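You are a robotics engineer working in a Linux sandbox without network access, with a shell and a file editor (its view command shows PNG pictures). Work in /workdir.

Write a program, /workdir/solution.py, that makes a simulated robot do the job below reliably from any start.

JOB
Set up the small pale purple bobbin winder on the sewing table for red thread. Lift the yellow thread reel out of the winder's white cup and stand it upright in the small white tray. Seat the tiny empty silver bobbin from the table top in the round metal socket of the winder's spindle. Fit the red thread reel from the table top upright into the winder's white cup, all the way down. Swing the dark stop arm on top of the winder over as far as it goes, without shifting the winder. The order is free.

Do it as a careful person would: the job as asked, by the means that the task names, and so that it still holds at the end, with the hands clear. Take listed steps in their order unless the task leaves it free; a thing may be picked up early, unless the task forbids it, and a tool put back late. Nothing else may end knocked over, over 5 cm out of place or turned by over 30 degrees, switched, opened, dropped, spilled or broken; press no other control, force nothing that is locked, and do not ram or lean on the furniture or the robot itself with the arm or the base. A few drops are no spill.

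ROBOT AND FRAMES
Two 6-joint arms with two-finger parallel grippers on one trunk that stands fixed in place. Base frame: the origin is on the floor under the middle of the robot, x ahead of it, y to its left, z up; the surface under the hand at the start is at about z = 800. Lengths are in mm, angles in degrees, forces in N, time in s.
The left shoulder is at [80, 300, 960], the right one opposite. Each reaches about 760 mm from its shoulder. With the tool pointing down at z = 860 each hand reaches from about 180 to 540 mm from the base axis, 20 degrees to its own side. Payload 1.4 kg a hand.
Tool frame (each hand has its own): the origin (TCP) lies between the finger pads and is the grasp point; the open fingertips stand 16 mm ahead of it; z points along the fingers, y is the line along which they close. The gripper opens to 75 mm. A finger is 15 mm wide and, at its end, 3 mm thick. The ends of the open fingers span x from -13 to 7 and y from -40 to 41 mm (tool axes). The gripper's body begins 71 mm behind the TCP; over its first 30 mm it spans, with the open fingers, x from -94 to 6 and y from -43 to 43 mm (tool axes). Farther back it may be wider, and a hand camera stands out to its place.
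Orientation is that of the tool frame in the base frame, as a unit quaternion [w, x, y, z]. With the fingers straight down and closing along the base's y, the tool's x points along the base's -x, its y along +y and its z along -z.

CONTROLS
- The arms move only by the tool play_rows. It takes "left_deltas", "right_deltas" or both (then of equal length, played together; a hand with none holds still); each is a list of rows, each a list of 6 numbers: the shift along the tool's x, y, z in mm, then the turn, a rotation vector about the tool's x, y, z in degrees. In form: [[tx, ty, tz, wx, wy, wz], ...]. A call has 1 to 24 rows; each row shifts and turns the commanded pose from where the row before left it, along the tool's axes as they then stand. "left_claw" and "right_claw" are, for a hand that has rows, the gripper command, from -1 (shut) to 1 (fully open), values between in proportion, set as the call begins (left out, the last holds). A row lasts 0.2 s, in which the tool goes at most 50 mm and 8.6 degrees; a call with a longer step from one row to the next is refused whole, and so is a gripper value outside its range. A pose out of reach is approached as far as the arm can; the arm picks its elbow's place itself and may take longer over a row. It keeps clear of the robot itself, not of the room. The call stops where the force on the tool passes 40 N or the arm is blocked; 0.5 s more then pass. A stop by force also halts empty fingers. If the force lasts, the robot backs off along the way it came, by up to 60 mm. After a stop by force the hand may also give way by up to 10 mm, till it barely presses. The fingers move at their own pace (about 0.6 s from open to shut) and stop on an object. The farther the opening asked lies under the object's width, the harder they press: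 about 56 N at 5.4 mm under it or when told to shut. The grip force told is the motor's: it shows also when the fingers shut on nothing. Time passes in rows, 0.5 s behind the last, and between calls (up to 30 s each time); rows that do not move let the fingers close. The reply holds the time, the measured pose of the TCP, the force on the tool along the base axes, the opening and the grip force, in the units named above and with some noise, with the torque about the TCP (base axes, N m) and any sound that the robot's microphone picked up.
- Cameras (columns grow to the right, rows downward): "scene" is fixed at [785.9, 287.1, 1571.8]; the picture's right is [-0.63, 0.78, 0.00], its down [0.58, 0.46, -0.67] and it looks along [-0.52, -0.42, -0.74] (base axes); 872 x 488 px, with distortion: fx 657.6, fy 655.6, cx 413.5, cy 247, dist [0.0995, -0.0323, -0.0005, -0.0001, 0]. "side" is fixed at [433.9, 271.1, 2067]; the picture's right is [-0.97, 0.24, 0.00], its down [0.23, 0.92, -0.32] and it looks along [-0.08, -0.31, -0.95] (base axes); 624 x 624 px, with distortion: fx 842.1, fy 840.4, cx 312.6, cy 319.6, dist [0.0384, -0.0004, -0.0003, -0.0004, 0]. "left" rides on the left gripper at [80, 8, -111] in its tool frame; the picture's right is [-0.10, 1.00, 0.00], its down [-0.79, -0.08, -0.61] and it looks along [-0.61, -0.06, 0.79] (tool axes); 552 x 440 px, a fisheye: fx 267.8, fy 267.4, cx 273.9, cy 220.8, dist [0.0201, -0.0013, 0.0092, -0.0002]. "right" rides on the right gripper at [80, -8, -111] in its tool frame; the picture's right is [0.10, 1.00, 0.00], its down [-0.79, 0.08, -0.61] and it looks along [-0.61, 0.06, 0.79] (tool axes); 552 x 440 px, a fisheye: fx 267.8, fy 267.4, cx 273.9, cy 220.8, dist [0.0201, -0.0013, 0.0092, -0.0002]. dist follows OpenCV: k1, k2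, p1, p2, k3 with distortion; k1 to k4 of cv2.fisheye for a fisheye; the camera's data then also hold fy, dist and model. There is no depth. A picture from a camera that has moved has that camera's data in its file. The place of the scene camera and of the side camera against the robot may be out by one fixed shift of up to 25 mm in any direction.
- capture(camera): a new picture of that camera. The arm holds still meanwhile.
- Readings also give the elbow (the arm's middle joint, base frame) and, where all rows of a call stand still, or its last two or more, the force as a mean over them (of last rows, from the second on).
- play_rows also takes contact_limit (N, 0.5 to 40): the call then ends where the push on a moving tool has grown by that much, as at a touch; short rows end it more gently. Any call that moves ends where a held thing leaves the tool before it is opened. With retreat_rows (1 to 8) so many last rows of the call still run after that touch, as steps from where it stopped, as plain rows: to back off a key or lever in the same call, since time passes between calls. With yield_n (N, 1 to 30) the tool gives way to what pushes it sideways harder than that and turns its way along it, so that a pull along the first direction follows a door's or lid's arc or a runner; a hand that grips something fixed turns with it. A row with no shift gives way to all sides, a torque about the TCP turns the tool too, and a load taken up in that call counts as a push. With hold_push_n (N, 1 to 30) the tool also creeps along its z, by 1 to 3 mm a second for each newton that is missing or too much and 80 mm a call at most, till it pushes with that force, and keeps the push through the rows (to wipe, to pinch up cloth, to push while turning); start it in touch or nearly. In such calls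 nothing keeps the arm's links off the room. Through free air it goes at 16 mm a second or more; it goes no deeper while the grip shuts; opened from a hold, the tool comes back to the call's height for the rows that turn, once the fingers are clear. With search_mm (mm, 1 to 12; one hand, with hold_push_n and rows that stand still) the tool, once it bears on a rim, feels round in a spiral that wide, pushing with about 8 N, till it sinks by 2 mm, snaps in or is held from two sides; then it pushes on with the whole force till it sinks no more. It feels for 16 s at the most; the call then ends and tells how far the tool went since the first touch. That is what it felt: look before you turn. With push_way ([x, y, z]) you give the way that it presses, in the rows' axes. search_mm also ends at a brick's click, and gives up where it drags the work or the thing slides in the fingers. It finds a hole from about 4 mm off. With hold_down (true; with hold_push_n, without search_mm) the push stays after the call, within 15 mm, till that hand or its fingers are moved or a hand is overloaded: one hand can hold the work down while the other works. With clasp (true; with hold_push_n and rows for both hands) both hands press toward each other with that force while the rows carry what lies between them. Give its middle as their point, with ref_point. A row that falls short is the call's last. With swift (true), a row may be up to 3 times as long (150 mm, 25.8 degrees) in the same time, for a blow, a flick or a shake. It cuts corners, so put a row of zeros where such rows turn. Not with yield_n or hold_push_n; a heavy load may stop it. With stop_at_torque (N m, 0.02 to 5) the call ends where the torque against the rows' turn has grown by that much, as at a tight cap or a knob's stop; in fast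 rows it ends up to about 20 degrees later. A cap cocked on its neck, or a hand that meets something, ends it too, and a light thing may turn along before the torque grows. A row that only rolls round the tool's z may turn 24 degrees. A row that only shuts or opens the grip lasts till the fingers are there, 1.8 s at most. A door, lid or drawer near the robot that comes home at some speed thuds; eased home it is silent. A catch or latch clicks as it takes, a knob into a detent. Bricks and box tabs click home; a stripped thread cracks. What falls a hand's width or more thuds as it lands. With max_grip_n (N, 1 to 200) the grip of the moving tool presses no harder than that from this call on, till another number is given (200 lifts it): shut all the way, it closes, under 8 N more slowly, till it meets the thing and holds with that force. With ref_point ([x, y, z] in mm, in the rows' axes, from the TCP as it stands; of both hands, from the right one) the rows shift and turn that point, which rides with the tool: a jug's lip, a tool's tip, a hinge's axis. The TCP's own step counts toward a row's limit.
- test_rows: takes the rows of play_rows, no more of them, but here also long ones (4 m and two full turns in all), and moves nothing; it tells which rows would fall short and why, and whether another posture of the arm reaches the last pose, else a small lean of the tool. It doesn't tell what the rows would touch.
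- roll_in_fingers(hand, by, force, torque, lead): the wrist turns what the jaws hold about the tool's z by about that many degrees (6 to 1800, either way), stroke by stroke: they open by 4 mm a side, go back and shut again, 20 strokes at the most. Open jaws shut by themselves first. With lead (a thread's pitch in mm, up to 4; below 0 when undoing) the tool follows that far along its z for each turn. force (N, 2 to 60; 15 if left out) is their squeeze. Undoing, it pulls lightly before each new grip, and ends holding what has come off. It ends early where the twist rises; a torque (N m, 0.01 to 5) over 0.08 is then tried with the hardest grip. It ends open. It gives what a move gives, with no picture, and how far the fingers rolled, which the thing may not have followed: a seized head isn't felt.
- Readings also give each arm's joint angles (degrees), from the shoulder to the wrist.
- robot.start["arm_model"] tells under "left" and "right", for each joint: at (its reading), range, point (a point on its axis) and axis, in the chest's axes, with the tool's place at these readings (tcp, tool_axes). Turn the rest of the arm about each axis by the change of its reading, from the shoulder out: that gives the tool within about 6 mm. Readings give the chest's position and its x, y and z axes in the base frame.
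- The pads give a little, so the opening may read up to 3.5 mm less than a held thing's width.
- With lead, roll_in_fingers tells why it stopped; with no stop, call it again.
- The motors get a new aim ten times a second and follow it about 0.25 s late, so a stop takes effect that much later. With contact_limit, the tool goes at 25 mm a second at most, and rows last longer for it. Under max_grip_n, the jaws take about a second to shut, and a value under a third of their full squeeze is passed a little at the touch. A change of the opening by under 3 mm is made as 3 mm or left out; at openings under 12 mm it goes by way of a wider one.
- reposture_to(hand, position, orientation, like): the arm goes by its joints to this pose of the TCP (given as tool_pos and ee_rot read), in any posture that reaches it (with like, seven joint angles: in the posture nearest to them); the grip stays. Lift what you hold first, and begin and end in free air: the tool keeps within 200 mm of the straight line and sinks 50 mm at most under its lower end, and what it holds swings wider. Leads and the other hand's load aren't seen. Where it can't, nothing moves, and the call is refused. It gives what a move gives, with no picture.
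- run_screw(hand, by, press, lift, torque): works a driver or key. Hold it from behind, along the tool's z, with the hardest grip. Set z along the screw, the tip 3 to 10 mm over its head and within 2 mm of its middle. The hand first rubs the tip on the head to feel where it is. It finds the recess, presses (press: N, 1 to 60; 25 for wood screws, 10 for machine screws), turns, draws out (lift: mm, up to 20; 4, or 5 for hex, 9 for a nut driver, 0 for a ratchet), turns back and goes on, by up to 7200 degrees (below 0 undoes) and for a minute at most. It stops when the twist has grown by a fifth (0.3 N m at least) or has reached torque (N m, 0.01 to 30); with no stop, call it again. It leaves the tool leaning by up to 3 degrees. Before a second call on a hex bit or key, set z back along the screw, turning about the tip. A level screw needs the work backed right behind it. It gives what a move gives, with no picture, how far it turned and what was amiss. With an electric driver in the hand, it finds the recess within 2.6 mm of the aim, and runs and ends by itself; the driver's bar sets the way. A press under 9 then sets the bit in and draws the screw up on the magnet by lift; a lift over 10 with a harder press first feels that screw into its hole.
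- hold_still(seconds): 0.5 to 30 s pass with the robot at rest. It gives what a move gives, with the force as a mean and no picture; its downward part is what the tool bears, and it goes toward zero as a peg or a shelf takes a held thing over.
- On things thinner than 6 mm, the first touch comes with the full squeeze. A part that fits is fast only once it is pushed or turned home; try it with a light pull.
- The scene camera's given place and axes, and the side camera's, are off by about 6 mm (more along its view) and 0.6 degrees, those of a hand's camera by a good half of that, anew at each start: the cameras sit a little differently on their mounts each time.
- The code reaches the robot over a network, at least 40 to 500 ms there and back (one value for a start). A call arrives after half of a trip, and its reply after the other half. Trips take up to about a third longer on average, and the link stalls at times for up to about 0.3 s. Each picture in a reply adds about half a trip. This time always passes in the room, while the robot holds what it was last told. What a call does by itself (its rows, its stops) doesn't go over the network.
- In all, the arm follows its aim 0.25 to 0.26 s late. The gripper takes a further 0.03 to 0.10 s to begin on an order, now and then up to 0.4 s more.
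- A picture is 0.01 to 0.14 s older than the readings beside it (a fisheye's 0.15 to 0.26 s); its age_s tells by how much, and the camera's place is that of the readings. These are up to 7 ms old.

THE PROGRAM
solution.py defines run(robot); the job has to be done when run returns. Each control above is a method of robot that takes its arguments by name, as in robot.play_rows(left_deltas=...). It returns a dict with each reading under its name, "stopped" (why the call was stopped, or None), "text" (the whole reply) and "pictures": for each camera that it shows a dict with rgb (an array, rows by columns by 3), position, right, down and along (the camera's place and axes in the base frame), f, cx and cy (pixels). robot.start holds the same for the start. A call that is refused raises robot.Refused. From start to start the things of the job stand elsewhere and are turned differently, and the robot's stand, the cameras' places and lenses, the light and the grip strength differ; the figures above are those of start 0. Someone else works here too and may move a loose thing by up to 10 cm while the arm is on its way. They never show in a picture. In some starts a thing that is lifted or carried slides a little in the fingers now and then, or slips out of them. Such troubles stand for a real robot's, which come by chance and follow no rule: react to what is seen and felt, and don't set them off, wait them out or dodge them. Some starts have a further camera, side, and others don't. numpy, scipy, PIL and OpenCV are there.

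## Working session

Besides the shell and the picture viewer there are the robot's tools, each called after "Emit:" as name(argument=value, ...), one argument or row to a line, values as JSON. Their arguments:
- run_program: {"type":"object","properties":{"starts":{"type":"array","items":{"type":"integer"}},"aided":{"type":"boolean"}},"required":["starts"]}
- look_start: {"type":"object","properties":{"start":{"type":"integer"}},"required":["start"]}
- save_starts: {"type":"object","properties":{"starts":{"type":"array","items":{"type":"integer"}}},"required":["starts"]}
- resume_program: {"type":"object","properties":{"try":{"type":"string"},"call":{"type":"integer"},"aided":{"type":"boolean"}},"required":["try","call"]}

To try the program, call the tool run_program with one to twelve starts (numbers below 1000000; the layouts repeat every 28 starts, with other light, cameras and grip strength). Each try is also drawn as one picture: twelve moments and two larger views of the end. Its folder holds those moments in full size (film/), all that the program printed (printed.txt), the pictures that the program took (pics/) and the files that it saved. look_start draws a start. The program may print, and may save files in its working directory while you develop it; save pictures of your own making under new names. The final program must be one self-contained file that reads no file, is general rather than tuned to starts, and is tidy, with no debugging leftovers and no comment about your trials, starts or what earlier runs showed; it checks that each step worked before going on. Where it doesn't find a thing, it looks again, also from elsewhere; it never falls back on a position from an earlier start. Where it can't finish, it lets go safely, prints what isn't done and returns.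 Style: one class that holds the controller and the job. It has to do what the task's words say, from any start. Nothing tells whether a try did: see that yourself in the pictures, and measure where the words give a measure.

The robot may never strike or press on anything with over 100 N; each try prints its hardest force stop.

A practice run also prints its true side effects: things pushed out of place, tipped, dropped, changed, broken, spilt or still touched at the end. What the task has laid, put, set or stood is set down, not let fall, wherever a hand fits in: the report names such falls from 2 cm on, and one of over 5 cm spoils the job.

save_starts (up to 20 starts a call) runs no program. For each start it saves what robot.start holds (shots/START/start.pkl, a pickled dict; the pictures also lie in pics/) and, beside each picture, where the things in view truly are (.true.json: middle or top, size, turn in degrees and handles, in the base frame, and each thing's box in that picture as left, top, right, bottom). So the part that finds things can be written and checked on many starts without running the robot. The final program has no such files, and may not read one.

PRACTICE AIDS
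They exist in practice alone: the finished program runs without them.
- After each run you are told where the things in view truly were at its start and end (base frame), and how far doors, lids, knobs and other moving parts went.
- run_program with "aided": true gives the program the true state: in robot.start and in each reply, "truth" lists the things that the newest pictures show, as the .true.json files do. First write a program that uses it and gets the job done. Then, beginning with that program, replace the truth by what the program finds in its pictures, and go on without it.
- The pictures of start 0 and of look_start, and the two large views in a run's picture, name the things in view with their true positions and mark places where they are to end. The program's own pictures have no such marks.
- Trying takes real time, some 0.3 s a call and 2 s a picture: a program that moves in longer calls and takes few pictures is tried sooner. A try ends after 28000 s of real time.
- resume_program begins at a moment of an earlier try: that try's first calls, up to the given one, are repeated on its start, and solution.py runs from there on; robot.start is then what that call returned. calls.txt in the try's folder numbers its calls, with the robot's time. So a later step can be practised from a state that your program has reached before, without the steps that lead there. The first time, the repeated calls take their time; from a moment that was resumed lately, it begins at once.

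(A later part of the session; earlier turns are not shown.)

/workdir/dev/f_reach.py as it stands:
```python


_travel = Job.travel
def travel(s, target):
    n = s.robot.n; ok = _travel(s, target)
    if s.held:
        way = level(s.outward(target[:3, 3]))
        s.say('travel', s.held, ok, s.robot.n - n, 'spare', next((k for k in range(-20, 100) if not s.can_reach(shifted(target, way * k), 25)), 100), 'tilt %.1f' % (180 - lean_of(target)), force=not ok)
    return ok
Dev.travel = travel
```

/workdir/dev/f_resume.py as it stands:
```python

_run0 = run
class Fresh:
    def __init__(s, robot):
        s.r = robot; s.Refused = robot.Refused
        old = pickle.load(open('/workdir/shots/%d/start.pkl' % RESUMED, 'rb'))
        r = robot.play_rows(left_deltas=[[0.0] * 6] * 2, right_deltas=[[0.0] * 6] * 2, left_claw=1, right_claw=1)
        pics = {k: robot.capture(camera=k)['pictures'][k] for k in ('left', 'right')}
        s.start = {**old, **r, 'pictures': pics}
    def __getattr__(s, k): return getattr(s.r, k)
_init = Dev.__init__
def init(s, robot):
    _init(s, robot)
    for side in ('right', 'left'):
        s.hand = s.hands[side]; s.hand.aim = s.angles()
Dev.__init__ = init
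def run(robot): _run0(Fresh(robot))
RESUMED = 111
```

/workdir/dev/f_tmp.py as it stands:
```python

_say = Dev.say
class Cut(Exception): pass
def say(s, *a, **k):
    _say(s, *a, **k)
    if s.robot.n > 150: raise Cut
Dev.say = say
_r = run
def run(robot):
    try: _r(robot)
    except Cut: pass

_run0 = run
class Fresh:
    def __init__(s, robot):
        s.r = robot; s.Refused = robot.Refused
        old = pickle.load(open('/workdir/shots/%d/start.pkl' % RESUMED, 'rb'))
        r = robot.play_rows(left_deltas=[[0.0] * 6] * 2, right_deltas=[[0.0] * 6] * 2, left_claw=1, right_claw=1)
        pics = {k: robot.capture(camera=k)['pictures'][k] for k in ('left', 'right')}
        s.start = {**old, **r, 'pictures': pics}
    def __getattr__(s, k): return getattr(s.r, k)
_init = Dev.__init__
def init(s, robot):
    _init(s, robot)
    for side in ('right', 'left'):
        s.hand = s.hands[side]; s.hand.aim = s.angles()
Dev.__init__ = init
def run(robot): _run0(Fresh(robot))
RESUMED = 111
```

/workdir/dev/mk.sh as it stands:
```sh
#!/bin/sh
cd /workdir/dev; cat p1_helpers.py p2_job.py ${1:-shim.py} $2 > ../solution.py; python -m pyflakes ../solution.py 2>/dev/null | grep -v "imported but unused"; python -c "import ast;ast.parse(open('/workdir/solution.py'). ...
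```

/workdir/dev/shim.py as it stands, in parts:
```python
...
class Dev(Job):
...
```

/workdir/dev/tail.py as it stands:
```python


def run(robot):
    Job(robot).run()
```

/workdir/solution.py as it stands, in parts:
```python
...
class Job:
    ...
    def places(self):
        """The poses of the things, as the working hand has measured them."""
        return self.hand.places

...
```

View /workdir/dev/m.png

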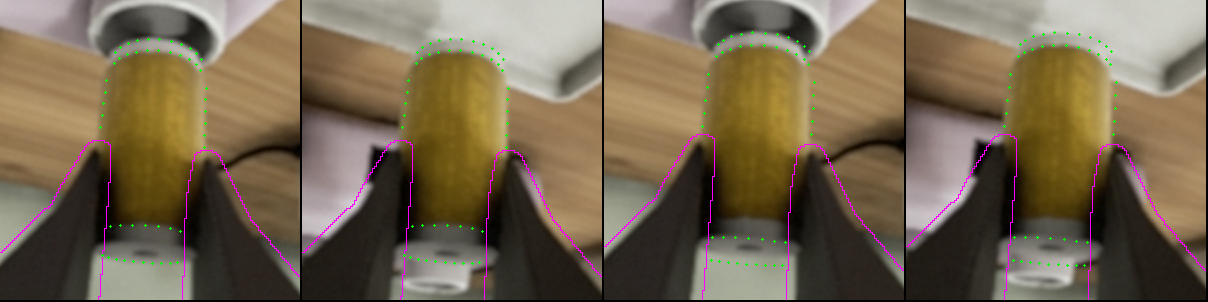

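Emit:
save_starts(
  starts=[134],
)

```text
shots/134: start.pkl, pics/000_scene.true.json, pics/000_right.true.json, pics/000_left.true.json, pics/000_side.true.json
```

```bash
cd /workdir/dev; cat > f_hide.py <<'E'

_cal = Dev.calibrate
def calibrate(s):
    r = _cal(s); s.places.pop('bobbin', None); return r
Dev.calibrate = calibrate
E
cat f_reach.py f_hide.py f_resume.py | sed 's/RESUMED = 111/RESUMED = 134/' > f_tmp.py; ./mk.sh shim.py f_tmp.py
```

```text
(no output)
```

Emit:
resume_program(
  try="037_start134",
  call=22,
)

```text
start 134: the program ran to its end; ended at 362 s after 297 calls; force stops 0; side effects: none; picture: runs/039_start134/film.png
truly, at the start (base frame, mm): thread reel middle [590.0, -35.0, 883.0], turned 90.0 degrees; bobbin tray top [420.0, -110.0, 803.0], turned 90.0 degrees; empty bobbin middle [536.0, 90.0, 806.0], turned -172.0 degrees; winder spindle top [590.0, -110.0, 858.0], turned -90.0 degrees; thread reel middle [540.0, -297.0, 828.0], turned 158.0 degrees; winder reel cup top [590.0, -35.0, 855.0], turned -90.0 degrees; bobbin winder stop arm middle [580.0, -153.0, 867.0], turned to 0.0 degrees (shut 0.0, open 25.0); sewing machine power switch middle [535.0, 190.0, 832.0], turned to -0.0 degrees (shut 0.0, open 24.0); bobbin winder power switch middle [520.0, -145.0, 829.0], turned to -0.0 degrees (shut 0.0, open 24.0); bobbin tray middle [420.0, -110.0, 807.0], turned 90.0 degrees; sewing machine stitch dial middle [590.0, 210.0, 940.0], turned to -60.0 degrees (shut -60.0, open 60.0); sewing machine middle [642.0, 378.0, 953.0], turned -90.0 degrees; sewing machine speed dial middle [590.0, 205.0, 1040.0], turned to -60.0 degrees (shut -60.0, open 60.0); bobbin winder spindle middle [590.0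, -110.0, 858.0], turned to -0.0 degrees (shut 0.0, open 360.0); sewing machine start key middle [598.0, 480.0, 975.0], slid to -0.0 (shut 0.0, open 3.0); bobbin winder middle [580.0, -90.0, 834.0], turned -90.0 degrees
truly, at the end (base frame, mm): thread reel middle [427.0, -106.0, 832.0], turned 91.0 degrees; bobbin tray top [422.0, -109.0, 803.0], turned 90.0 degrees; empty bobbin middle [590.0, -110.0, 864.0], turned 170.0 degrees; winder spindle top [590.0, -110.0, 858.0], turned -86.0 degrees; thread reel middle [589.0, -37.0, 883.0], turned -176.0 degrees; winder reel cup top [590.0, -35.0, 855.0], turned -90.0 degrees; bobbin winder stop arm middle [583.0, -141.0, 867.0], turned to 25.0 degrees (shut 0.0, open 25.0); bobbin tray middle [422.0, -109.0, 807.0], turned 90.0 degrees; bobbin winder power switch middle [520.0, -145.0, 829.0], turned to -0.0 degrees (shut 0.0, open 24.0); sewing machine start key middle [598.0, 480.0, 975.0], slid to -0.0 (shut 0.0, open 3.0); wound bobbin middle [575.0, 350.0, 866.0], turned 90.0 degrees; bobbin winder spindle middle [590.0, -110.0, 858.0], turned to 3.7 degrees (shut 0.0, open 360.0); sewing machine needle bar middle [638.0, 480.0, 917.0], slid to -0.0 (shut 0.0, open 18.0); bobbin winder middle [580.0, -90.0, 834.0], turned -90.0 degrees; sewing machine power switch middle [535.0, 190.0, 832.0], turned to -0.0 degrees (shut 0.0, open 24.0); sewing machine stitch dial middle [590.0, 210.0, 940.0], turned to -60.0 degrees (shut -60.0, open 60.0)
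truly, parts that move: bobbin winder stop arm turns from 0 (shut) to 25 (open) degrees: 0 at the start, 0 to 25 on the way, 25 at the end; sewing machine power switch turns from 0 (shut) to 24 (open) degrees: -0 at the start, -0 to -0 on the way, -0 at the end; bobbin winder power switch turns from 0 (shut) to 24 (open) degrees: -0 at the start, -0 to -0 on the way, -0 at the end; sewing machine stitch dial turns from -60 (shut) to 60 (open) degrees: -60 at the start, -60 to -60 on the way, -60 at the end; sewing machine speed dial turns from -60 (shut) to 60 (open) degrees: -60 at the start, -60 to -60 on the way, -60 at the end; bobbin winder spindle turns from 0 (shut) to 360 (open) degrees: -0 at the start, -0 to 4.2 on the way, 3.7 at the end; sewing machine start key slides from 0 (shut) to 3 (open) mm: -0 at the start, -0 to -0 on the way, -0 at the end; sewing machine needle bar slides from 0 (shut) to 18 (open) mm: -0 at the start, -0 to -0 on the way, -0 at the end
```

```bash
cd /workdir/dev; cp p1_helpers.py p1_v039.py; cp p2_job.py p2_v039.py; grep "spot bobbin\|plan \|find\|fetch\|travel\|put" ../runs/039_start134/say.txt | sed -n '6,40p' | cut -c1-110
```

```text
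[18 v5 t54] > find bobbin
[20 v6 t59] spot bobbin none
[23 v7 t63] spot bobbin none
[26 v8 t66] spot bobbin none
[29 v9 t70] spot bobbin none
[32 v10 t73] spot bobbin [413.4 -50.8 814.3] lean 89 0.72 48 293
[35 v11 t76] spot bobbin none
[38 v12 t79] spot bobbin none
[41 v13 t82] spot bobbin none
[44 v14 t86] spot bobbin [410.2 -58.3 814.4] lean 91 0.58 39 338
[47 v15 t90] spot bobbin none
[50 v16 t92] spot bobbin none
[53 v17 t96] spot bobbin [439.6 -52.2 813.9] lean 90 0.6 40 301
[56 v18 t99] spot bobbin none
[59 v19 t102] spot bobbin none
[62 v20 t106] spot bobbin [604.6  36.1 800. ] lean 0 0.9 53 359
[65 v21 t110] spot bobbin none
[68 v22 t113] spot bobbin [606.3  34.4 800.2] lean 0 0.91 52 268
[68 v22 t113] < find bobbin True
[68 v22 t113] plan bobbin right None
[68 v22 t113] > fetch bobbin
[86 v28 t136] spot bobbin [591.2  34.7 800. ] lean 0 0.89 50 509
[86 v28 t136] spot bobbin none
[86 v28 t136] spot bobbin [594.8  29.9 800. ] lean 0 0.93 53 407
[86 v28 t136] spot bobbin [593.8  28.8 800. ] lean 0 1.0 57 405
[86 v28 t136] spot bobbin [598.8  31.8 800. ] lean 0 0.95 58 323
[86 v28 t136] > find bobbin
[88 v29 t141] spot bobbin [598.6  31.8 800. ] lean 0 0.87 53 323
[91 v30 t145] spot bobbin [596.9  29.6 800.1] lean 0 0.87 48 246
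[91 v30 t145] < find bobbin True
[109 v34 t166] travel bobbin True 1 spare 100 tilt 44.0
[115 v34 t179] < fetch bobbin True
[115 v34 t179] > find bobbin
[117 v35 t180] spot bobbin [451.   27.7 810.1] lean 90 0.74 42 486
[120 v36 t184] spot bobbin [465.4  46.4 800.3] lean 0 0.93 51 251
```

```bash
cd /workdir/dev; cat > f_blind.py <<'E'

_find = Dev.find; BLIND = []
def find(s, name):
    if name == 'bobbin' and not BLIND:
        BLIND.append(1); return False
    return _find(s, name)
Dev.find = find
E
cat f_reach.py f_hide.py f_blind.py > f_tmp.py; ./mk.sh shim.py f_tmp.py; grep "plan \|travel" ../runs/039_start134/say.txt | cut -c1-80
```

```text
[68 v22 t113] plan bobbin right None
[109 v34 t166] travel bobbin True 1 spare 100 tilt 44.0
[120 v36 t184] plan bobbin right (41, 44)
[140 v41 t206] travel bobbin True 1 spare 37 tilt 35.6
[168 v47 t231] plan yellow right (26, 38)
[194 v51 t260] travel yellow True 1 spare 100 tilt 36.2
[212 v55 t277] plan red right (1, 44)
[227 v59 t296] travel red True 1 spare 34 tilt 43.5
```

Emit:
run_program(
  starts=[128],
)

```text
start 128: the program ran to its end; ended at 269 s after 232 calls; force stops 0; side effects: none; picture: runs/040_start128/film.png
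truly, at the start (base frame, mm): thread reel middle [590.0, -35.0, 883.0], turned 90.0 degrees; bobbin tray top [420.0, -110.0, 803.0], turned 90.0 degrees; empty bobbin middle [503.0, 152.0, 806.0], turned 62.0 degrees; winder spindle top [590.0, -110.0, 858.0], turned -90.0 degrees; thread reel middle [539.0, -334.0, 828.0], turned 112.0 degrees; winder reel cup top [590.0, -35.0, 855.0], turned -90.0 degrees; bobbin winder stop arm middle [580.0, -153.0, 867.0], turned to 0.0 degrees (shut 0.0, open 25.0); wound bobbin middle [575.0, 350.0, 866.0], turned 90.0 degrees; sewing machine power switch middle [535.0, 190.0, 832.0], turned to -0.0 degrees (shut 0.0, open 24.0); bobbin winder power switch middle [520.0, -145.0, 829.0], turned to -0.0 degrees (shut 0.0, open 24.0); bobbin tray middle [420.0, -110.0, 807.0], turned 90.0 degrees; sewing machine stitch dial middle [590.0, 210.0, 940.0], turned to -60.0 degrees (shut -60.0, open 60.0); sewing machine middle [642.0, 378.0, 953.0], turned -90.0 degrees; sewing machine speed dial middle [590.0, 205.0, 1040.0], turned to -60.0 degrees (shut -60.0, open 60.0); bobbin winder spindle middle [590.0, -110.0, 858.0], turned to -0.0 degrees (shut 0.0, open 360.0); sewing machine start key middle [598.0, 480.0, 975.0], slid to -0.0 (shut 0.0, open 3.0)
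truly, at the end (base frame, mm): thread reel middle [422.0, -107.0, 832.0], turned 91.0 degrees; bobbin tray top [421.0, -110.0, 803.0], turned 90.0 degrees; empty bobbin middle [591.0, -110.0, 864.0], turned 24.0 degrees; winder spindle top [590.0, -110.0, 858.0], turned -106.0 degrees; thread reel middle [589.0, -36.0, 883.0], turned 141.0 degrees; winder reel cup top [590.0, -35.0, 855.0], turned -90.0 degrees; bobbin winder stop arm middle [583.0, -141.0, 867.0], turned to 25.0 degrees (shut 0.0, open 25.0); bobbin tray middle [421.0, -110.0, 807.0], turned 90.0 degrees; bobbin winder power switch middle [520.0, -145.0, 829.0], turned to -0.0 degrees (shut 0.0, open 24.0); sewing machine start key middle [598.0, 480.0, 975.0], slid to -0.0 (shut 0.0, open 3.0); wound bobbin middle [575.0, 350.0, 866.0], turned 90.0 degrees; bobbin winder spindle middle [590.0, -110.0, 858.0], turned to -16.3 degrees (shut 0.0, open 360.0); sewing machine needle bar middle [638.0, 480.0, 917.0], slid to -0.0 (shut 0.0, open 18.0); sewing machine middle [642.0, 378.0, 953.0], turned -90.0 degrees; sewing machine stitch dial middle [590.0, 210.0, 940.0], turned to -60.0 degrees (shut -60.0, open 60.0); sewing machine power switch middle [535.0, 190.0, 832.0], turned to -0.0 degrees (shut 0.0, open 24.0)
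truly, parts that move: bobbin winder stop arm turns from 0 (shut) to 25 (open) degrees: 0 at the start, 0 to 25 on the way, 25 at the end; sewing machine power switch turns from 0 (shut) to 24 (open) degrees: -0 at the start, -0 to -0 on the way, -0 at the end; bobbin winder power switch turns from 0 (shut) to 24 (open) degrees: -0 at the start, -0 to -0 on the way, -0 at the end; sewing machine stitch dial turns from -60 (shut) to 60 (open) degrees: -60 at the start, -60 to -60 on the way, -60 at the end; sewing machine speed dial turns from -60 (shut) to 60 (open) degrees: -60 at the start, -60 to -60 on the way, -60 at the end; bobbin winder spindle turns from 0 (shut) to 360 (open) degrees: -0 at the start, -16.3 to -0 on the way, -16.3 at the end; sewing machine start key slides from 0 (shut) to 3 (open) mm: -0 at the start, -0 to -0 on the way, -0 at the end; sewing machine needle bar slides from 0 (shut) to 18 (open) mm: -0 at the start, -0 to -0 on the way, -0 at the end
```

```bash
cd /workdir/dev; grep "plan \|travel\|fetch" ../runs/040_start128/say.txt | cut -c1-80; ./mk.sh tail.py; python chk.py ../solution.py; grep -c "pickle\|truth" ../solution.py; cp ../solution.py final_v039.py
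```

```text
[18 v5 t21] > fetch bobbin
[59 v17 t78] travel bobbin True 1 spare 100 tilt 38.2
[65 v17 t90] < fetch bobbin True
[70 v19 t96] plan bobbin right (42, 44)
[87 v24 t116] travel bobbin True 1 spare 38 tilt 36.1
[108 v30 t134] plan yellow right (26, 38)
[127 v34 t155] travel yellow True 1 spare 100 tilt 36.1
[141 v38 t169] plan red right (-4, 44)
[156 v42 t188] travel red True 1 spare 31 tilt 43.4
unused top {'run'}
unused local adjust_camera {'eye'}
unused methods {'__init__'}
unknown self attrs set()
long []
0
```

Emit:
run_program(
  starts=[140,141,142,143,144,145,146,147,148,149,150,151],
)

```text
start 140: the program ran to its end; ended at 191 s after 175 calls; force stops 0; side effects: none; picture: runs/041_start140/film.png
truly, at the start (base frame, mm): thread reel middle [590.0, -35.0, 883.0], turned 90.0 degrees; bobbin tray top [420.0, -110.0, 803.0], turned 90.0 degrees; empty bobbin middle [409.0, 121.0, 806.0], turned 16.0 degrees; winder spindle top [590.0, -110.0, 858.0], turned -90.0 degrees; thread reel middle [495.0, -304.0, 828.0], turned -20.0 degrees; winder reel cup top [590.0, -35.0, 855.0], turned -90.0 degrees; bobbin winder stop arm middle [580.0, -153.0, 867.0], turned to 0.0 degrees (shut 0.0, open 25.0); sewing machine power switch middle [535.0, 190.0, 832.0], turned to -0.0 degrees (shut 0.0, open 24.0); wound bobbin middle [575.0, 350.0, 866.0], turned 90.0 degrees; bobbin winder power switch middle [520.0, -145.0, 829.0], turned to -0.0 degrees (shut 0.0, open 24.0); bobbin tray middle [420.0, -110.0, 807.0], turned 90.0 degrees; sewing machine stitch dial middle [590.0, 210.0, 940.0], turned to -60.0 degrees (shut -60.0, open 60.0); sewing machine middle [642.0, 378.0, 953.0], turned -90.0 degrees; sewing machine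 speed dial middle [590.0, 205.0, 1040.0], turned to -60.0 degrees (shut -60.0, open 60.0); bobbin winder spindle middle [590.0, -110.0, 858.0], turned to -0.0 degrees (shut 0.0, open 360.0); bobbin winder middle [580.0, -90.0, 834.0], turned -90.0 degrees
truly, at the end (base frame, mm): thread reel middle [424.0, -109.0, 832.0], turned 91.0 degrees; bobbin tray top [421.0, -109.0, 803.0], turned 90.0 degrees; empty bobbin middle [591.0, -110.0, 864.0], turned -14.0 degrees; winder spindle top [590.0, -110.0, 858.0], turned -97.0 degrees; thread reel middle [588.0, -36.0, 883.0], turned 7.0 degrees; winder reel cup top [590.0, -35.0, 855.0], turned -90.0 degrees; bobbin winder stop arm middle [583.0, -141.0, 867.0], turned to 25.0 degrees (shut 0.0, open 25.0); bobbin tray middle [421.0, -109.0, 807.0], turned 90.0 degrees; bobbin winder power switch middle [520.0, -145.0, 829.0], turned to -0.0 degrees (shut 0.0, open 24.0); sewing machine start key middle [598.0, 480.0, 975.0], slid to -0.0 (shut 0.0, open 3.0); wound bobbin middle [575.0, 350.0, 866.0], turned 90.0 degrees; bobbin winder spindle middle [590.0, -110.0, 858.0], turned to -7.5 degrees (shut 0.0, open 360.0); bobbin winder middle [580.0, -90.0, 834.0], turned -90.0 degrees; sewing machine needle bar middle [638.0, 480.0, 917.0], slid to -0.0 (shut 0.0, open 18.0); sewing machine middle [642.0, 378.0, 953.0], turned -90.0 degrees; sewing machine power switch middle [535.0, 190.0, 832.0], turned to -0.0 degrees (shut 0.0, open 24.0)
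truly, parts that move: bobbin winder stop arm turns from 0 (shut) to 25 (open) degrees: 0 at the start, 0 to 25 on the way, 25 at the end; sewing machine power switch turns from 0 (shut) to 24 (open) degrees: -0 at the start, -0 to -0 on the way, -0 at the end; bobbin winder power switch turns from 0 (shut) to 24 (open) degrees: -0 at the start, -0 to -0 on the way, -0 at the end; sewing machine stitch dial turns from -60 (shut) to 60 (open) degrees: -60 at the start, -60 to -60 on the way, -60 at the end; sewing machine speed dial turns from -60 (shut) to 60 (open) degrees: -60 at the start, -60 to -60 on the way, -60 at the end; bobbin winder spindle turns from 0 (shut) to 360 (open) degrees: -0 at the start, -7.5 to -0 on the way, -7.5 at the end; sewing machine start key slides from 0 (shut) to 3 (open) mm: -0 at the start, -0 to -0 on the way, -0 at the end; sewing machine needle bar slides from 0 (shut) to 18 (open) mm: -0 at the start, -0 to -0 on the way, -0 at the end

start 141: the program ran to its end; ended at 207 s after 181 calls; force stops 0; side effects: none; picture: runs/041_start141/film.png
truly, at the start (base frame, mm): thread reel middle [590.0, -35.0, 883.0], turned 90.0 degrees; bobbin tray top [420.0, -110.0, 803.0], turned 90.0 degrees; empty bobbin middle [562.0, 32.0, 806.0], turned -93.0 degrees; winder spindle top [590.0, -110.0, 858.0], turned -90.0 degrees; thread reel middle [580.0, -342.0, 828.0], turned 19.0 degrees; winder reel cup top [590.0, -35.0, 855.0], turned -90.0 degrees; bobbin winder stop arm middle [580.0, -153.0, 867.0], turned to 0.0 degrees (shut 0.0, open 25.0); sewing machine power switch middle [535.0, 190.0, 832.0], turned to -0.0 degrees (shut 0.0, open 24.0); wound bobbin middle [575.0, 350.0, 866.0],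 turned 90.0 degrees; bobbin winder power switch middle [520.0, -145.0, 829.0], turned to -0.0 degrees (shut 0.0, open 24.0); bobbin tray middle [420.0, -110.0, 807.0], turned 90.0 degrees; sewing machine stitch dial middle [590.0, 210.0, 940.0], turned to -60.0 degrees (shut -60.0, open 60.0); sewing machine middle [642.0, 378.0, 953.0], turned -90.0 degrees; sewing machine speed dial middle [590.0, 205.0, 1040.0], turned to -60.0 degrees (shut -60.0, open 60.0); bobbin winder spindle middle [590.0, -110.0, 858.0], turned to -0.0 degrees (shut 0.0, open 360.0); sewing machine start key middle [598.0, 480.0, 975.0], slid to -0.0 (shut 0.0, open 3.0)
truly, at the end (base frame, mm): thread reel middle [426.0, -107.0, 832.0], turned 92.0 degrees; bobbin tray top [421.0, -109.0, 803.0], turned 90.0 degrees; empty bobbin middle [590.0, -110.0, 864.0], turned -56.0 degrees; winder spindle top [590.0, -110.0, 858.0], turned -121.0 degrees; thread reel middle [588.0, -36.0, 883.0], turned 50.0 degrees; winder reel cup top [590.0, -35.0, 855.0], turned -90.0 degrees; bobbin winder stop arm middle [583.0, -141.0, 867.0], turned to 25.0 degrees (shut 0.0, open 25.0); bobbin tray middle [421.0, -109.0, 807.0], turned 90.0 degrees; bobbin winder power switch middle [520.0, -145.0, 829.0], turned to -0.0 degrees (shut 0.0, open 24.0); sewing machine start key middle [598.0, 480.0, 975.0], slid to -0.0 (shut 0.0, open 3.0); wound bobbin middle [575.0, 350.0, 866.0], turned 90.0 degrees; bobbin winder spindle middle [590.0, -110.0, 858.0], turned to -31.5 degrees (shut 0.0, open 360.0); bobbin winder middle [580.0, -90.0, 834.0], turned -90.0 degrees; sewing machine needle bar middle [638.0, 480.0, 917.0], slid to -0.0 (shut 0.0, open 18.0); sewing machine power switch middle [535.0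, 190.0, 832.0], turned to -0.0 degrees (shut 0.0, open 24.0); sewing machine stitch dial middle [590.0, 210.0, 940.0], turned to -60.0 degrees (shut -60.0, open 60.0)
truly, parts that move: bobbin winder stop arm turns from 0 (shut) to 25 (open) degrees: 0 at the start, 0 to 25 on the way, 25 at the end; sewing machine power switch turns from 0 (shut) to 24 (open) degrees: -0 at the start, -0 to -0 on the way, -0 at the end; bobbin winder power switch turns from 0 (shut) to 24 (open) degrees: -0 at the start, -0 to -0 on the way, -0 at the end; sewing machine stitch dial turns from -60 (shut) to 60 (open) degrees: -60 at the start, -60 to -60 on the way, -60 at the end; sewing machine speed dial turns from -60 (shut) to 60 (open) degrees: -60 at the start, -60 to -60 on the way, -60 at the end; bobbin winder spindle turns from 0 (shut) to 360 (open) degrees: -0 at the start, -31.5 to -0 on the way, -31.5 at the end; sewing machine start key slides from 0 (shut) to 3 (open) mm: -0 at the start, -0 to -0 on the way, -0 at the end; sewing machine needle bar slides from 0 (shut) to 18 (open) mm: -0 at the start, -0 to -0 on the way, -0 at the end

start 142: the program ran to its end; ended at 212 s after 184 calls; force stops 0; side effects: none; picture: runs/041_start142/film.png
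truly, at the start (base frame, mm): thread reel middle [590.0, -35.0, 883.0], turned 90.0 degrees; bobbin tray top [420.0, -110.0, 803.0], turned 90.0 degrees; empty bobbin middle [341.0, -16.0, 806.0], turned -133.0 degrees; winder spindle top [590.0, -110.0, 858.0], turned -90.0 degrees; thread reel middle [397.0, -291.0, 828.0], turned -133.0 degrees; winder reel cup top [590.0, -35.0, 855.0], turned -90.0 degrees; bobbin winder stop arm middle [580.0, -153.0, 867.0], turned to 0.0 degrees (shut 0.0, open 25.0); sewing machine power switch middle [535.0, 190.0, 832.0], turned to -0.0 degrees (shut 0.0, open 24.0); wound bobbin middle [575.0, 350.0, 866.0], turned 90.0 degrees; bobbin winder power switch middle [520.0, -145.0, 829.0], turned to -0.0 degrees (shut 0.0, open 24.0); bobbin tray middle [420.0, -110.0, 807.0], turned 90.0 degrees; sewing machine stitch dial middle [590.0, 210.0, 940.0], turned to -60.0 degrees (shut -60.0, open 60.0); sewing machine middle [642.0, 378.0, 953.0], turned -90.0 degrees; sewing machine speed dial middle [590.0, 205.0, 1040.0], turned to -60.0 degrees (shut -60.0, open 60.0); bobbin winder spindle middle [590.0, -110.0, 858.0], turned to -0.0 degrees (shut 0.0, open 360.0); sewing machine start key middle [598.0, 480.0, 975.0], slid to -0.0 (shut 0.0, open 3.0)
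truly, at the end (base frame, mm): thread reel middle [422.0, -110.0, 832.0], turned 92.0 degrees; bobbin tray top [421.0, -109.0, 803.0], turned 90.0 degrees; empty bobbin middle [591.0, -110.0, 864.0], turned -150.0 degrees; winder spindle top [590.0, -110.0, 858.0], turned -83.0 degrees; thread reel middle [588.0, -35.0, 883.0], turned -109.0 degrees; winder reel cup top [590.0, -35.0, 855.0], turned -90.0 degrees; bobbin winder stop arm middle [583.0, -141.0, 867.0], turned to 25.0 degrees (shut 0.0, open 25.0); bobbin tray middle [421.0, -109.0, 807.0], turned 90.0 degrees; bobbin winder power switch middle [520.0, -145.0, 829.0], turned to -0.0 degrees (shut 0.0, open 24.0); sewing machine start key middle [598.0, 480.0, 975.0], slid to -0.0 (shut 0.0, open 3.0); wound bobbin middle [575.0, 350.0, 866.0], turned 90.0 degrees; bobbin winder spindle middle [590.0, -110.0, 858.0], turned to 7.2 degrees (shut 0.0, open 360.0); sewing machine needle bar middle [638.0, 480.0, 917.0], slid to -0.0 (shut 0.0, open 18.0); bobbin winder middle [580.0, -90.0, 834.0], turned -90.0 degrees; sewing machine middle [642.0, 378.0, 953.0], turned -90.0 degrees; sewing machine power switch middle [535.0, 190.0, 832.0], turned to -0.0 degrees (shut 0.0, open 24.0)
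truly, parts that move: bobbin winder stop arm turns from 0 (shut) to 25 (open) degrees: 0 at the start, 0 to 25 on the way, 25 at the end; sewing machine power switch turns from 0 (shut) to 24 (open) degrees: -0 at the start, -0 to -0 on the way, -0 at the end; bobbin winder power switch turns from 0 (shut) to 24 (open) degrees: -0 at the start, -0 to -0 on the way, -0 at the end; sewing machine stitch dial turns from -60 (shut) to 60 (open) degrees: -60 at the start, -60 to -60 on the way, -60 at the end; sewing machine speed dial turns from -60 (shut) to 60 (open) degrees: -60 at the start, -60 to -60 on the way, -60 at the end; bobbin winder spindle turns from 0 (shut) to 360 (open) degrees: -0 at the start, -0 to 8.3 on the way, 7.2 at the end; sewing machine start key slides from 0 (shut) to 3 (open) mm: -0 at the start, -0 to -0 on the way, -0 at the end; sewing machine needle bar slides from 0 (shut) to 18 (open) mm: -0 at the start, -0 to -0 on the way, -0 at the end

start 143: the program ran to its end; ended at 223 s after 181 calls; force stops 0; side effects: none; picture: runs/041_start143/film.png
truly, at the start (base frame, mm): thread reel middle [590.0, -35.0, 883.0], turned 90.0 degrees; bobbin tray top [420.0, -110.0, 803.0], turned 90.0 degrees; empty bobbin middle [503.0, 145.0, 806.0], turned 61.0 degrees; winder spindle top [590.0, -110.0, 858.0], turned -90.0 degrees; thread reel middle [345.0, -313.0, 828.0], turned 163.0 degrees; winder reel cup top [590.0, -35.0, 855.0], turned -90.0 degrees; bobbin winder stop arm middle [580.0, -153.0, 867.0], turned to 0.0 degrees (shut 0.0, open 25.0); sewing machine power switch middle [535.0, 190.0, 832.0], turned to -0.0 degrees (shut 0.0, open 24.0); wound bobbin middle [575.0, 350.0, 866.0],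 turned 90.0 degrees; bobbin winder power switch middle [520.0, -145.0, 829.0], turned to -0.0 degrees (shut 0.0, open 24.0); bobbin tray middle [420.0, -110.0, 807.0], turned 90.0 degrees; sewing machine stitch dial middle [590.0, 210.0, 940.0], turned to -60.0 degrees (shut -60.0, open 60.0); sewing machine middle [642.0, 378.0, 953.0], turned -90.0 degrees; sewing machine speed dial middle [590.0, 205.0, 1040.0], turned to -60.0 degrees (shut -60.0, open 60.0); bobbin winder spindle middle [590.0, -110.0, 858.0], turned to -0.0 degrees (shut 0.0, open 360.0); bobbin winder middle [580.0, -90.0, 834.0], turned -90.0 degrees
truly, at the end (base frame, mm): thread reel middle [423.0, -108.0, 832.0], turned 91.0 degrees; bobbin tray top [420.0, -110.0, 803.0], turned 90.0 degrees; empty bobbin middle [591.0, -110.0, 864.0], turned 35.0 degrees; winder spindle top [590.0, -110.0, 858.0], turned -100.0 degrees; thread reel middle [588.0, -36.0, 883.0], turned -169.0 degrees; winder reel cup top [590.0, -35.0, 855.0], turned -90.0 degrees; bobbin winder stop arm middle [583.0, -141.0, 867.0], turned to 25.0 degrees (shut 0.0, open 25.0); bobbin tray middle [420.0, -110.0, 807.0], turned 90.0 degrees; bobbin winder power switch middle [520.0, -145.0, 829.0], turned to -0.0 degrees (shut 0.0, open 24.0); wound bobbin middle [575.0, 350.0, 866.0], turned 90.0 degrees; sewing machine start key middle [598.0, 480.0, 975.0], slid to -0.0 (shut 0.0, open 3.0); bobbin winder spindle middle [590.0, -110.0, 858.0], turned to -10.4 degrees (shut 0.0, open 360.0); bobbin winder middle [580.0, -90.0, 834.0], turned -90.0 degrees; sewing machine power switch middle [535.0, 190.0, 832.0], turned to -0.0 degrees (shut 0.0, open 24.0); sewing machine needle bar middle [638.0, 480.0, 917.0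], slid to -0.0 (shut 0.0, open 18.0); sewing machine stitch dial middle [590.0, 210.0, 940.0], turned to -60.0 degrees (shut -60.0, open 60.0)
truly, parts that move: bobbin winder stop arm turns from 0 (shut) to 25 (open) degrees: 0 at the start, 0 to 25 on the way, 25 at the end; sewing machine power switch turns from 0 (shut) to 24 (open) degrees: -0 at the start, -0 to -0 on the way, -0 at the end; bobbin winder power switch turns from 0 (shut) to 24 (open) degrees: -0 at the start, -0 to -0 on the way, -0 at the end; sewing machine stitch dial turns from -60 (shut) to 60 (open) degrees: -60 at the start, -60 to -60 on the way, -60 at the end; sewing machine speed dial turns from -60 (shut) to 60 (open) degrees: -60 at the start, -60 to -60 on the way, -60 at the end; bobbin winder spindle turns from 0 (shut) to 360 (open) degrees: -0 at the start, -12.2 to -0 on the way, -10.4 at the end; sewing machine start key slides from 0 (shut) to 3 (open) mm: -0 at the start, -0 to -0 on the way, -0 at the end; sewing machine needle bar slides from 0 (shut) to 18 (open) mm: -0 at the start, -0 to -0 on the way, -0 at the end

start 144: the program ran to its end; ended at 224 s after 169 calls; force stops 0; side effects: none; picture: runs/041_start144/film.png
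truly, at the start (base frame, mm): thread reel middle [590.0, -85.0, 883.0], turned 90.0 degrees; bobbin tray top [420.0, -160.0, 803.0], turned 90.0 degrees; empty bobbin middle [347.0, 55.0, 806.0], turned 110.0 degrees; winder spindle top [590.0, -160.0, 858.0], turned -90.0 degrees; thread reel middle [516.0, -437.0, 828.0], turned 26.0 degrees; winder reel cup top [590.0, -85.0, 855.0], turned -90.0 degrees; bobbin winder stop arm middle [580.0, -203.0, 867.0], turned to 0.0 degrees (shut 0.0, open 25.0); bobbin tray middle [420.0, -160.0, 807.0], turned 90.0 degrees; bobbin winder power switch middle [520.0, -195.0, 829.0], turned to -0.0 degrees (shut 0.0, open 24.0); wound bobbin middle [575.0, 300.0, 866.0], turned 90.0 degrees; sewing machine power switch middle [535.0, 140.0, 832.0], turned to -0.0 degrees (shut 0.0, open 24.0); bobbin winder spindle middle [590.0, -160.0, 858.0], turned to -0.0 degrees (shut 0.0, open 360.0); sewing machine stitch dial middle [590.0, 160.0, 940.0], turned to -60.0 degrees (shut -60.0, open 60.0); sewing machine middle [642.0, 328.0, 953.0], turned -90.0 degrees; bobbin winder middle [580.0, -140.0, 834.0], turned -90.0 degrees; sewing machine start key middle [598.0, 430.0, 975.0], slid to -0.0 (shut 0.0, open 3.0)
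truly, at the end (base frame, mm): thread reel middle [425.0, -159.0, 832.0], turned 90.0 degrees; bobbin tray top [421.0, -160.0, 803.0], turned 90.0 degrees; empty bobbin middle [591.0, -160.0, 864.0], turned 75.0 degrees; winder spindle top [590.0, -160.0, 858.0], turned -76.0 degrees; thread reel middle [588.0, -85.0, 883.0], turned 116.0 degrees; winder reel cup top [590.0, -85.0, 855.0], turned -90.0 degrees; bobbin winder stop arm middle [583.0, -191.0, 867.0], turned to 25.0 degrees (shut 0.0, open 25.0); bobbin tray middle [421.0, -160.0, 807.0], turned 90.0 degrees; bobbin winder power switch middle [520.0, -195.0, 829.0], turned to -0.0 degrees (shut 0.0, open 24.0); sewing machine start key middle [598.0, 430.0, 975.0], slid to -0.0 (shut 0.0, open 3.0); bobbin winder spindle middle [590.0, -160.0, 858.0], turned to 14.0 degrees (shut 0.0, open 360.0); bobbin winder middle [580.0, -140.0, 834.0], turned -90.0 degrees; wound bobbin middle [575.0, 300.0, 866.0], turned 90.0 degrees; sewing machine needle bar middle [638.0, 430.0, 917.0], slid to -0.0 (shut 0.0, open 18.0); sewing machine presser foot middle [656.0, 470.0, 914.0], slid to 11.9 (shut 0.0, open 12.0); sewing machine middle [642.0, 328.0, 953.0], turned -90.0 degrees
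truly, parts that move: bobbin winder stop arm turns from 0 (shut) to 25 (open) degrees: 0 at the start, 0 to 25 on the way, 25 at the end; bobbin winder power switch turns from 0 (shut) to 24 (open) degrees: -0 at the start, -0 to -0 on the way, -0 at the end; sewing machine power switch turns from 0 (shut) to 24 (open) degrees: -0 at the start, -0 to -0 on the way, -0 at the end; bobbin winder spindle turns from 0 (shut) to 360 (open) degrees: -0 at the start, -0 to 14 on the way, 14 at the end; sewing machine stitch dial turns from -60 (shut) to 60 (open) degrees: -60 at the start, -60 to -60 on the way, -60 at the end; sewing machine start key slides from 0 (shut) to 3 (open) mm: -0 at the start, -0 to -0 on the way, -0 at the end; sewing machine needle bar slides from 0 (shut) to 18 (open) mm: -0 at the start, -0 to -0 on the way, -0 at the end; sewing machine presser foot slides from 0 (shut) to 12 (open) mm: 11.9 at the start, 11.9 to 11.9 on the way, 11.9 at the end

start 145: the program ran to its end; ended at 220 s after 167 calls; force stops 0; side effects: none; picture: runs/041_start145/film.png
truly, at the start (base frame, mm): thread reel middle [540.0, -35.0, 883.0], turned 90.0 degrees; bobbin tray top [370.0, -110.0, 803.0], turned 90.0 degrees; empty bobbin middle [440.0, -57.0, 806.0], turned -75.0 degrees; winder spindle top [540.0, -110.0, 858.0], turned -90.0 degrees; thread reel middle [392.0, -244.0, 828.0], turned -64.0 degrees; winder reel cup top [540.0, -35.0, 855.0], turned -90.0 degrees; bobbin winder stop arm middle [530.0, -153.0, 867.0], turned to 0.0 degrees (shut 0.0, open 25.0); wound bobbin middle [525.0, 350.0, 866.0], turned 90.0 degrees; sewing machine power switch middle [485.0, 190.0, 832.0], turned to -0.0 degrees (shut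 0.0, open 24.0); sewing machine stitch dial middle [540.0, 210.0, 940.0], turned to -60.0 degrees (shut -60.0, open 60.0); bobbin winder power switch middle [470.0, -145.0, 829.0], turned to -0.0 degrees (shut 0.0, open 24.0); sewing machine middle [592.0, 378.0, 953.0], turned -90.0 degrees; bobbin tray middle [370.0, -110.0, 807.0], turned 90.0 degrees; sewing machine speed dial middle [540.0, 205.0, 1040.0], turned to -60.0 degrees (shut -60.0, open 60.0); bobbin winder spindle middle [540.0, -110.0, 858.0], turned to -0.0 degrees (shut 0.0, open 360.0); sewing machine start key middle [548.0, 480.0, 975.0], slid to -0.0 (shut 0.0, open 3.0)
truly, at the end (base frame, mm): thread reel middle [375.0, -106.0, 832.0], turned 93.0 degrees; bobbin tray top [371.0, -109.0, 803.0], turned 90.0 degrees; empty bobbin middle [541.0, -110.0, 864.0], turned -87.0 degrees; winder spindle top [540.0, -110.0, 858.0], turned -93.0 degrees; thread reel middle [538.0, -35.0, 883.0], turned -45.0 degrees; winder reel cup top [540.0, -35.0, 855.0], turned -90.0 degrees; bobbin winder stop arm middle [533.0, -141.0, 867.0], turned to 25.0 degrees (shut 0.0, open 25.0); bobbin winder power switch middle [470.0, -145.0, 829.0], turned to -0.0 degrees (shut 0.0, open 24.0); bobbin tray middle [371.0, -109.0, 807.0], turned 90.0 degrees; sewing machine start key middle [548.0, 480.0, 975.0], slid to -0.0 (shut 0.0, open 3.0); wound bobbin middle [525.0, 350.0, 866.0], turned 90.0 degrees; bobbin winder spindle middle [540.0, -110.0, 858.0], turned to -3.1 degrees (shut 0.0, open 360.0); sewing machine needle bar middle [588.0, 480.0, 917.0], slid to -0.0 (shut 0.0, open 18.0); bobbin winder middle [530.0, -90.0, 834.0], turned -90.0 degrees; sewing machine middle [592.0, 378.0, 953.0], turned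 -90.0 degrees; sewing machine presser foot middle [606.0, 520.0, 914.0], slid to 11.9 (shut 0.0, open 12.0)
truly, parts that move: bobbin winder stop arm turns from 0 (shut) to 25 (open) degrees: 0 at the start, 0 to 25 on the way, 25 at the end; sewing machine power switch turns from 0 (shut) to 24 (open) degrees: -0 at the start, -0 to -0 on the way, -0 at the end; sewing machine stitch dial turns from -60 (shut) to 60 (open) degrees: -60 at the start, -60 to -60 on the way, -60 at the end; bobbin winder power switch turns from 0 (shut) to 24 (open) degrees: -0 at the start, -0 to -0 on the way, -0 at the end; sewing machine speed dial turns from -60 (shut) to 60 (open) degrees: -60 at the start, -60 to -60 on the way, -60 at the end; bobbin winder spindle turns from 0 (shut) to 360 (open) degrees: -0 at the start, -3.1 to -0 on the way, -3.1 at the end; sewing machine start key slides from 0 (shut) to 3 (open) mm: -0 at the start, -0 to -0 on the way, -0 at the end; sewing machine needle bar slides from 0 (shut) to 18 (open) mm: -0 at the start, -0 to -0 on the way, -0 at the end

start 146: the program ran to its end; ended at 209 s after 179 calls; force stops 0; side effects: none; picture: runs/041_start146/film.png
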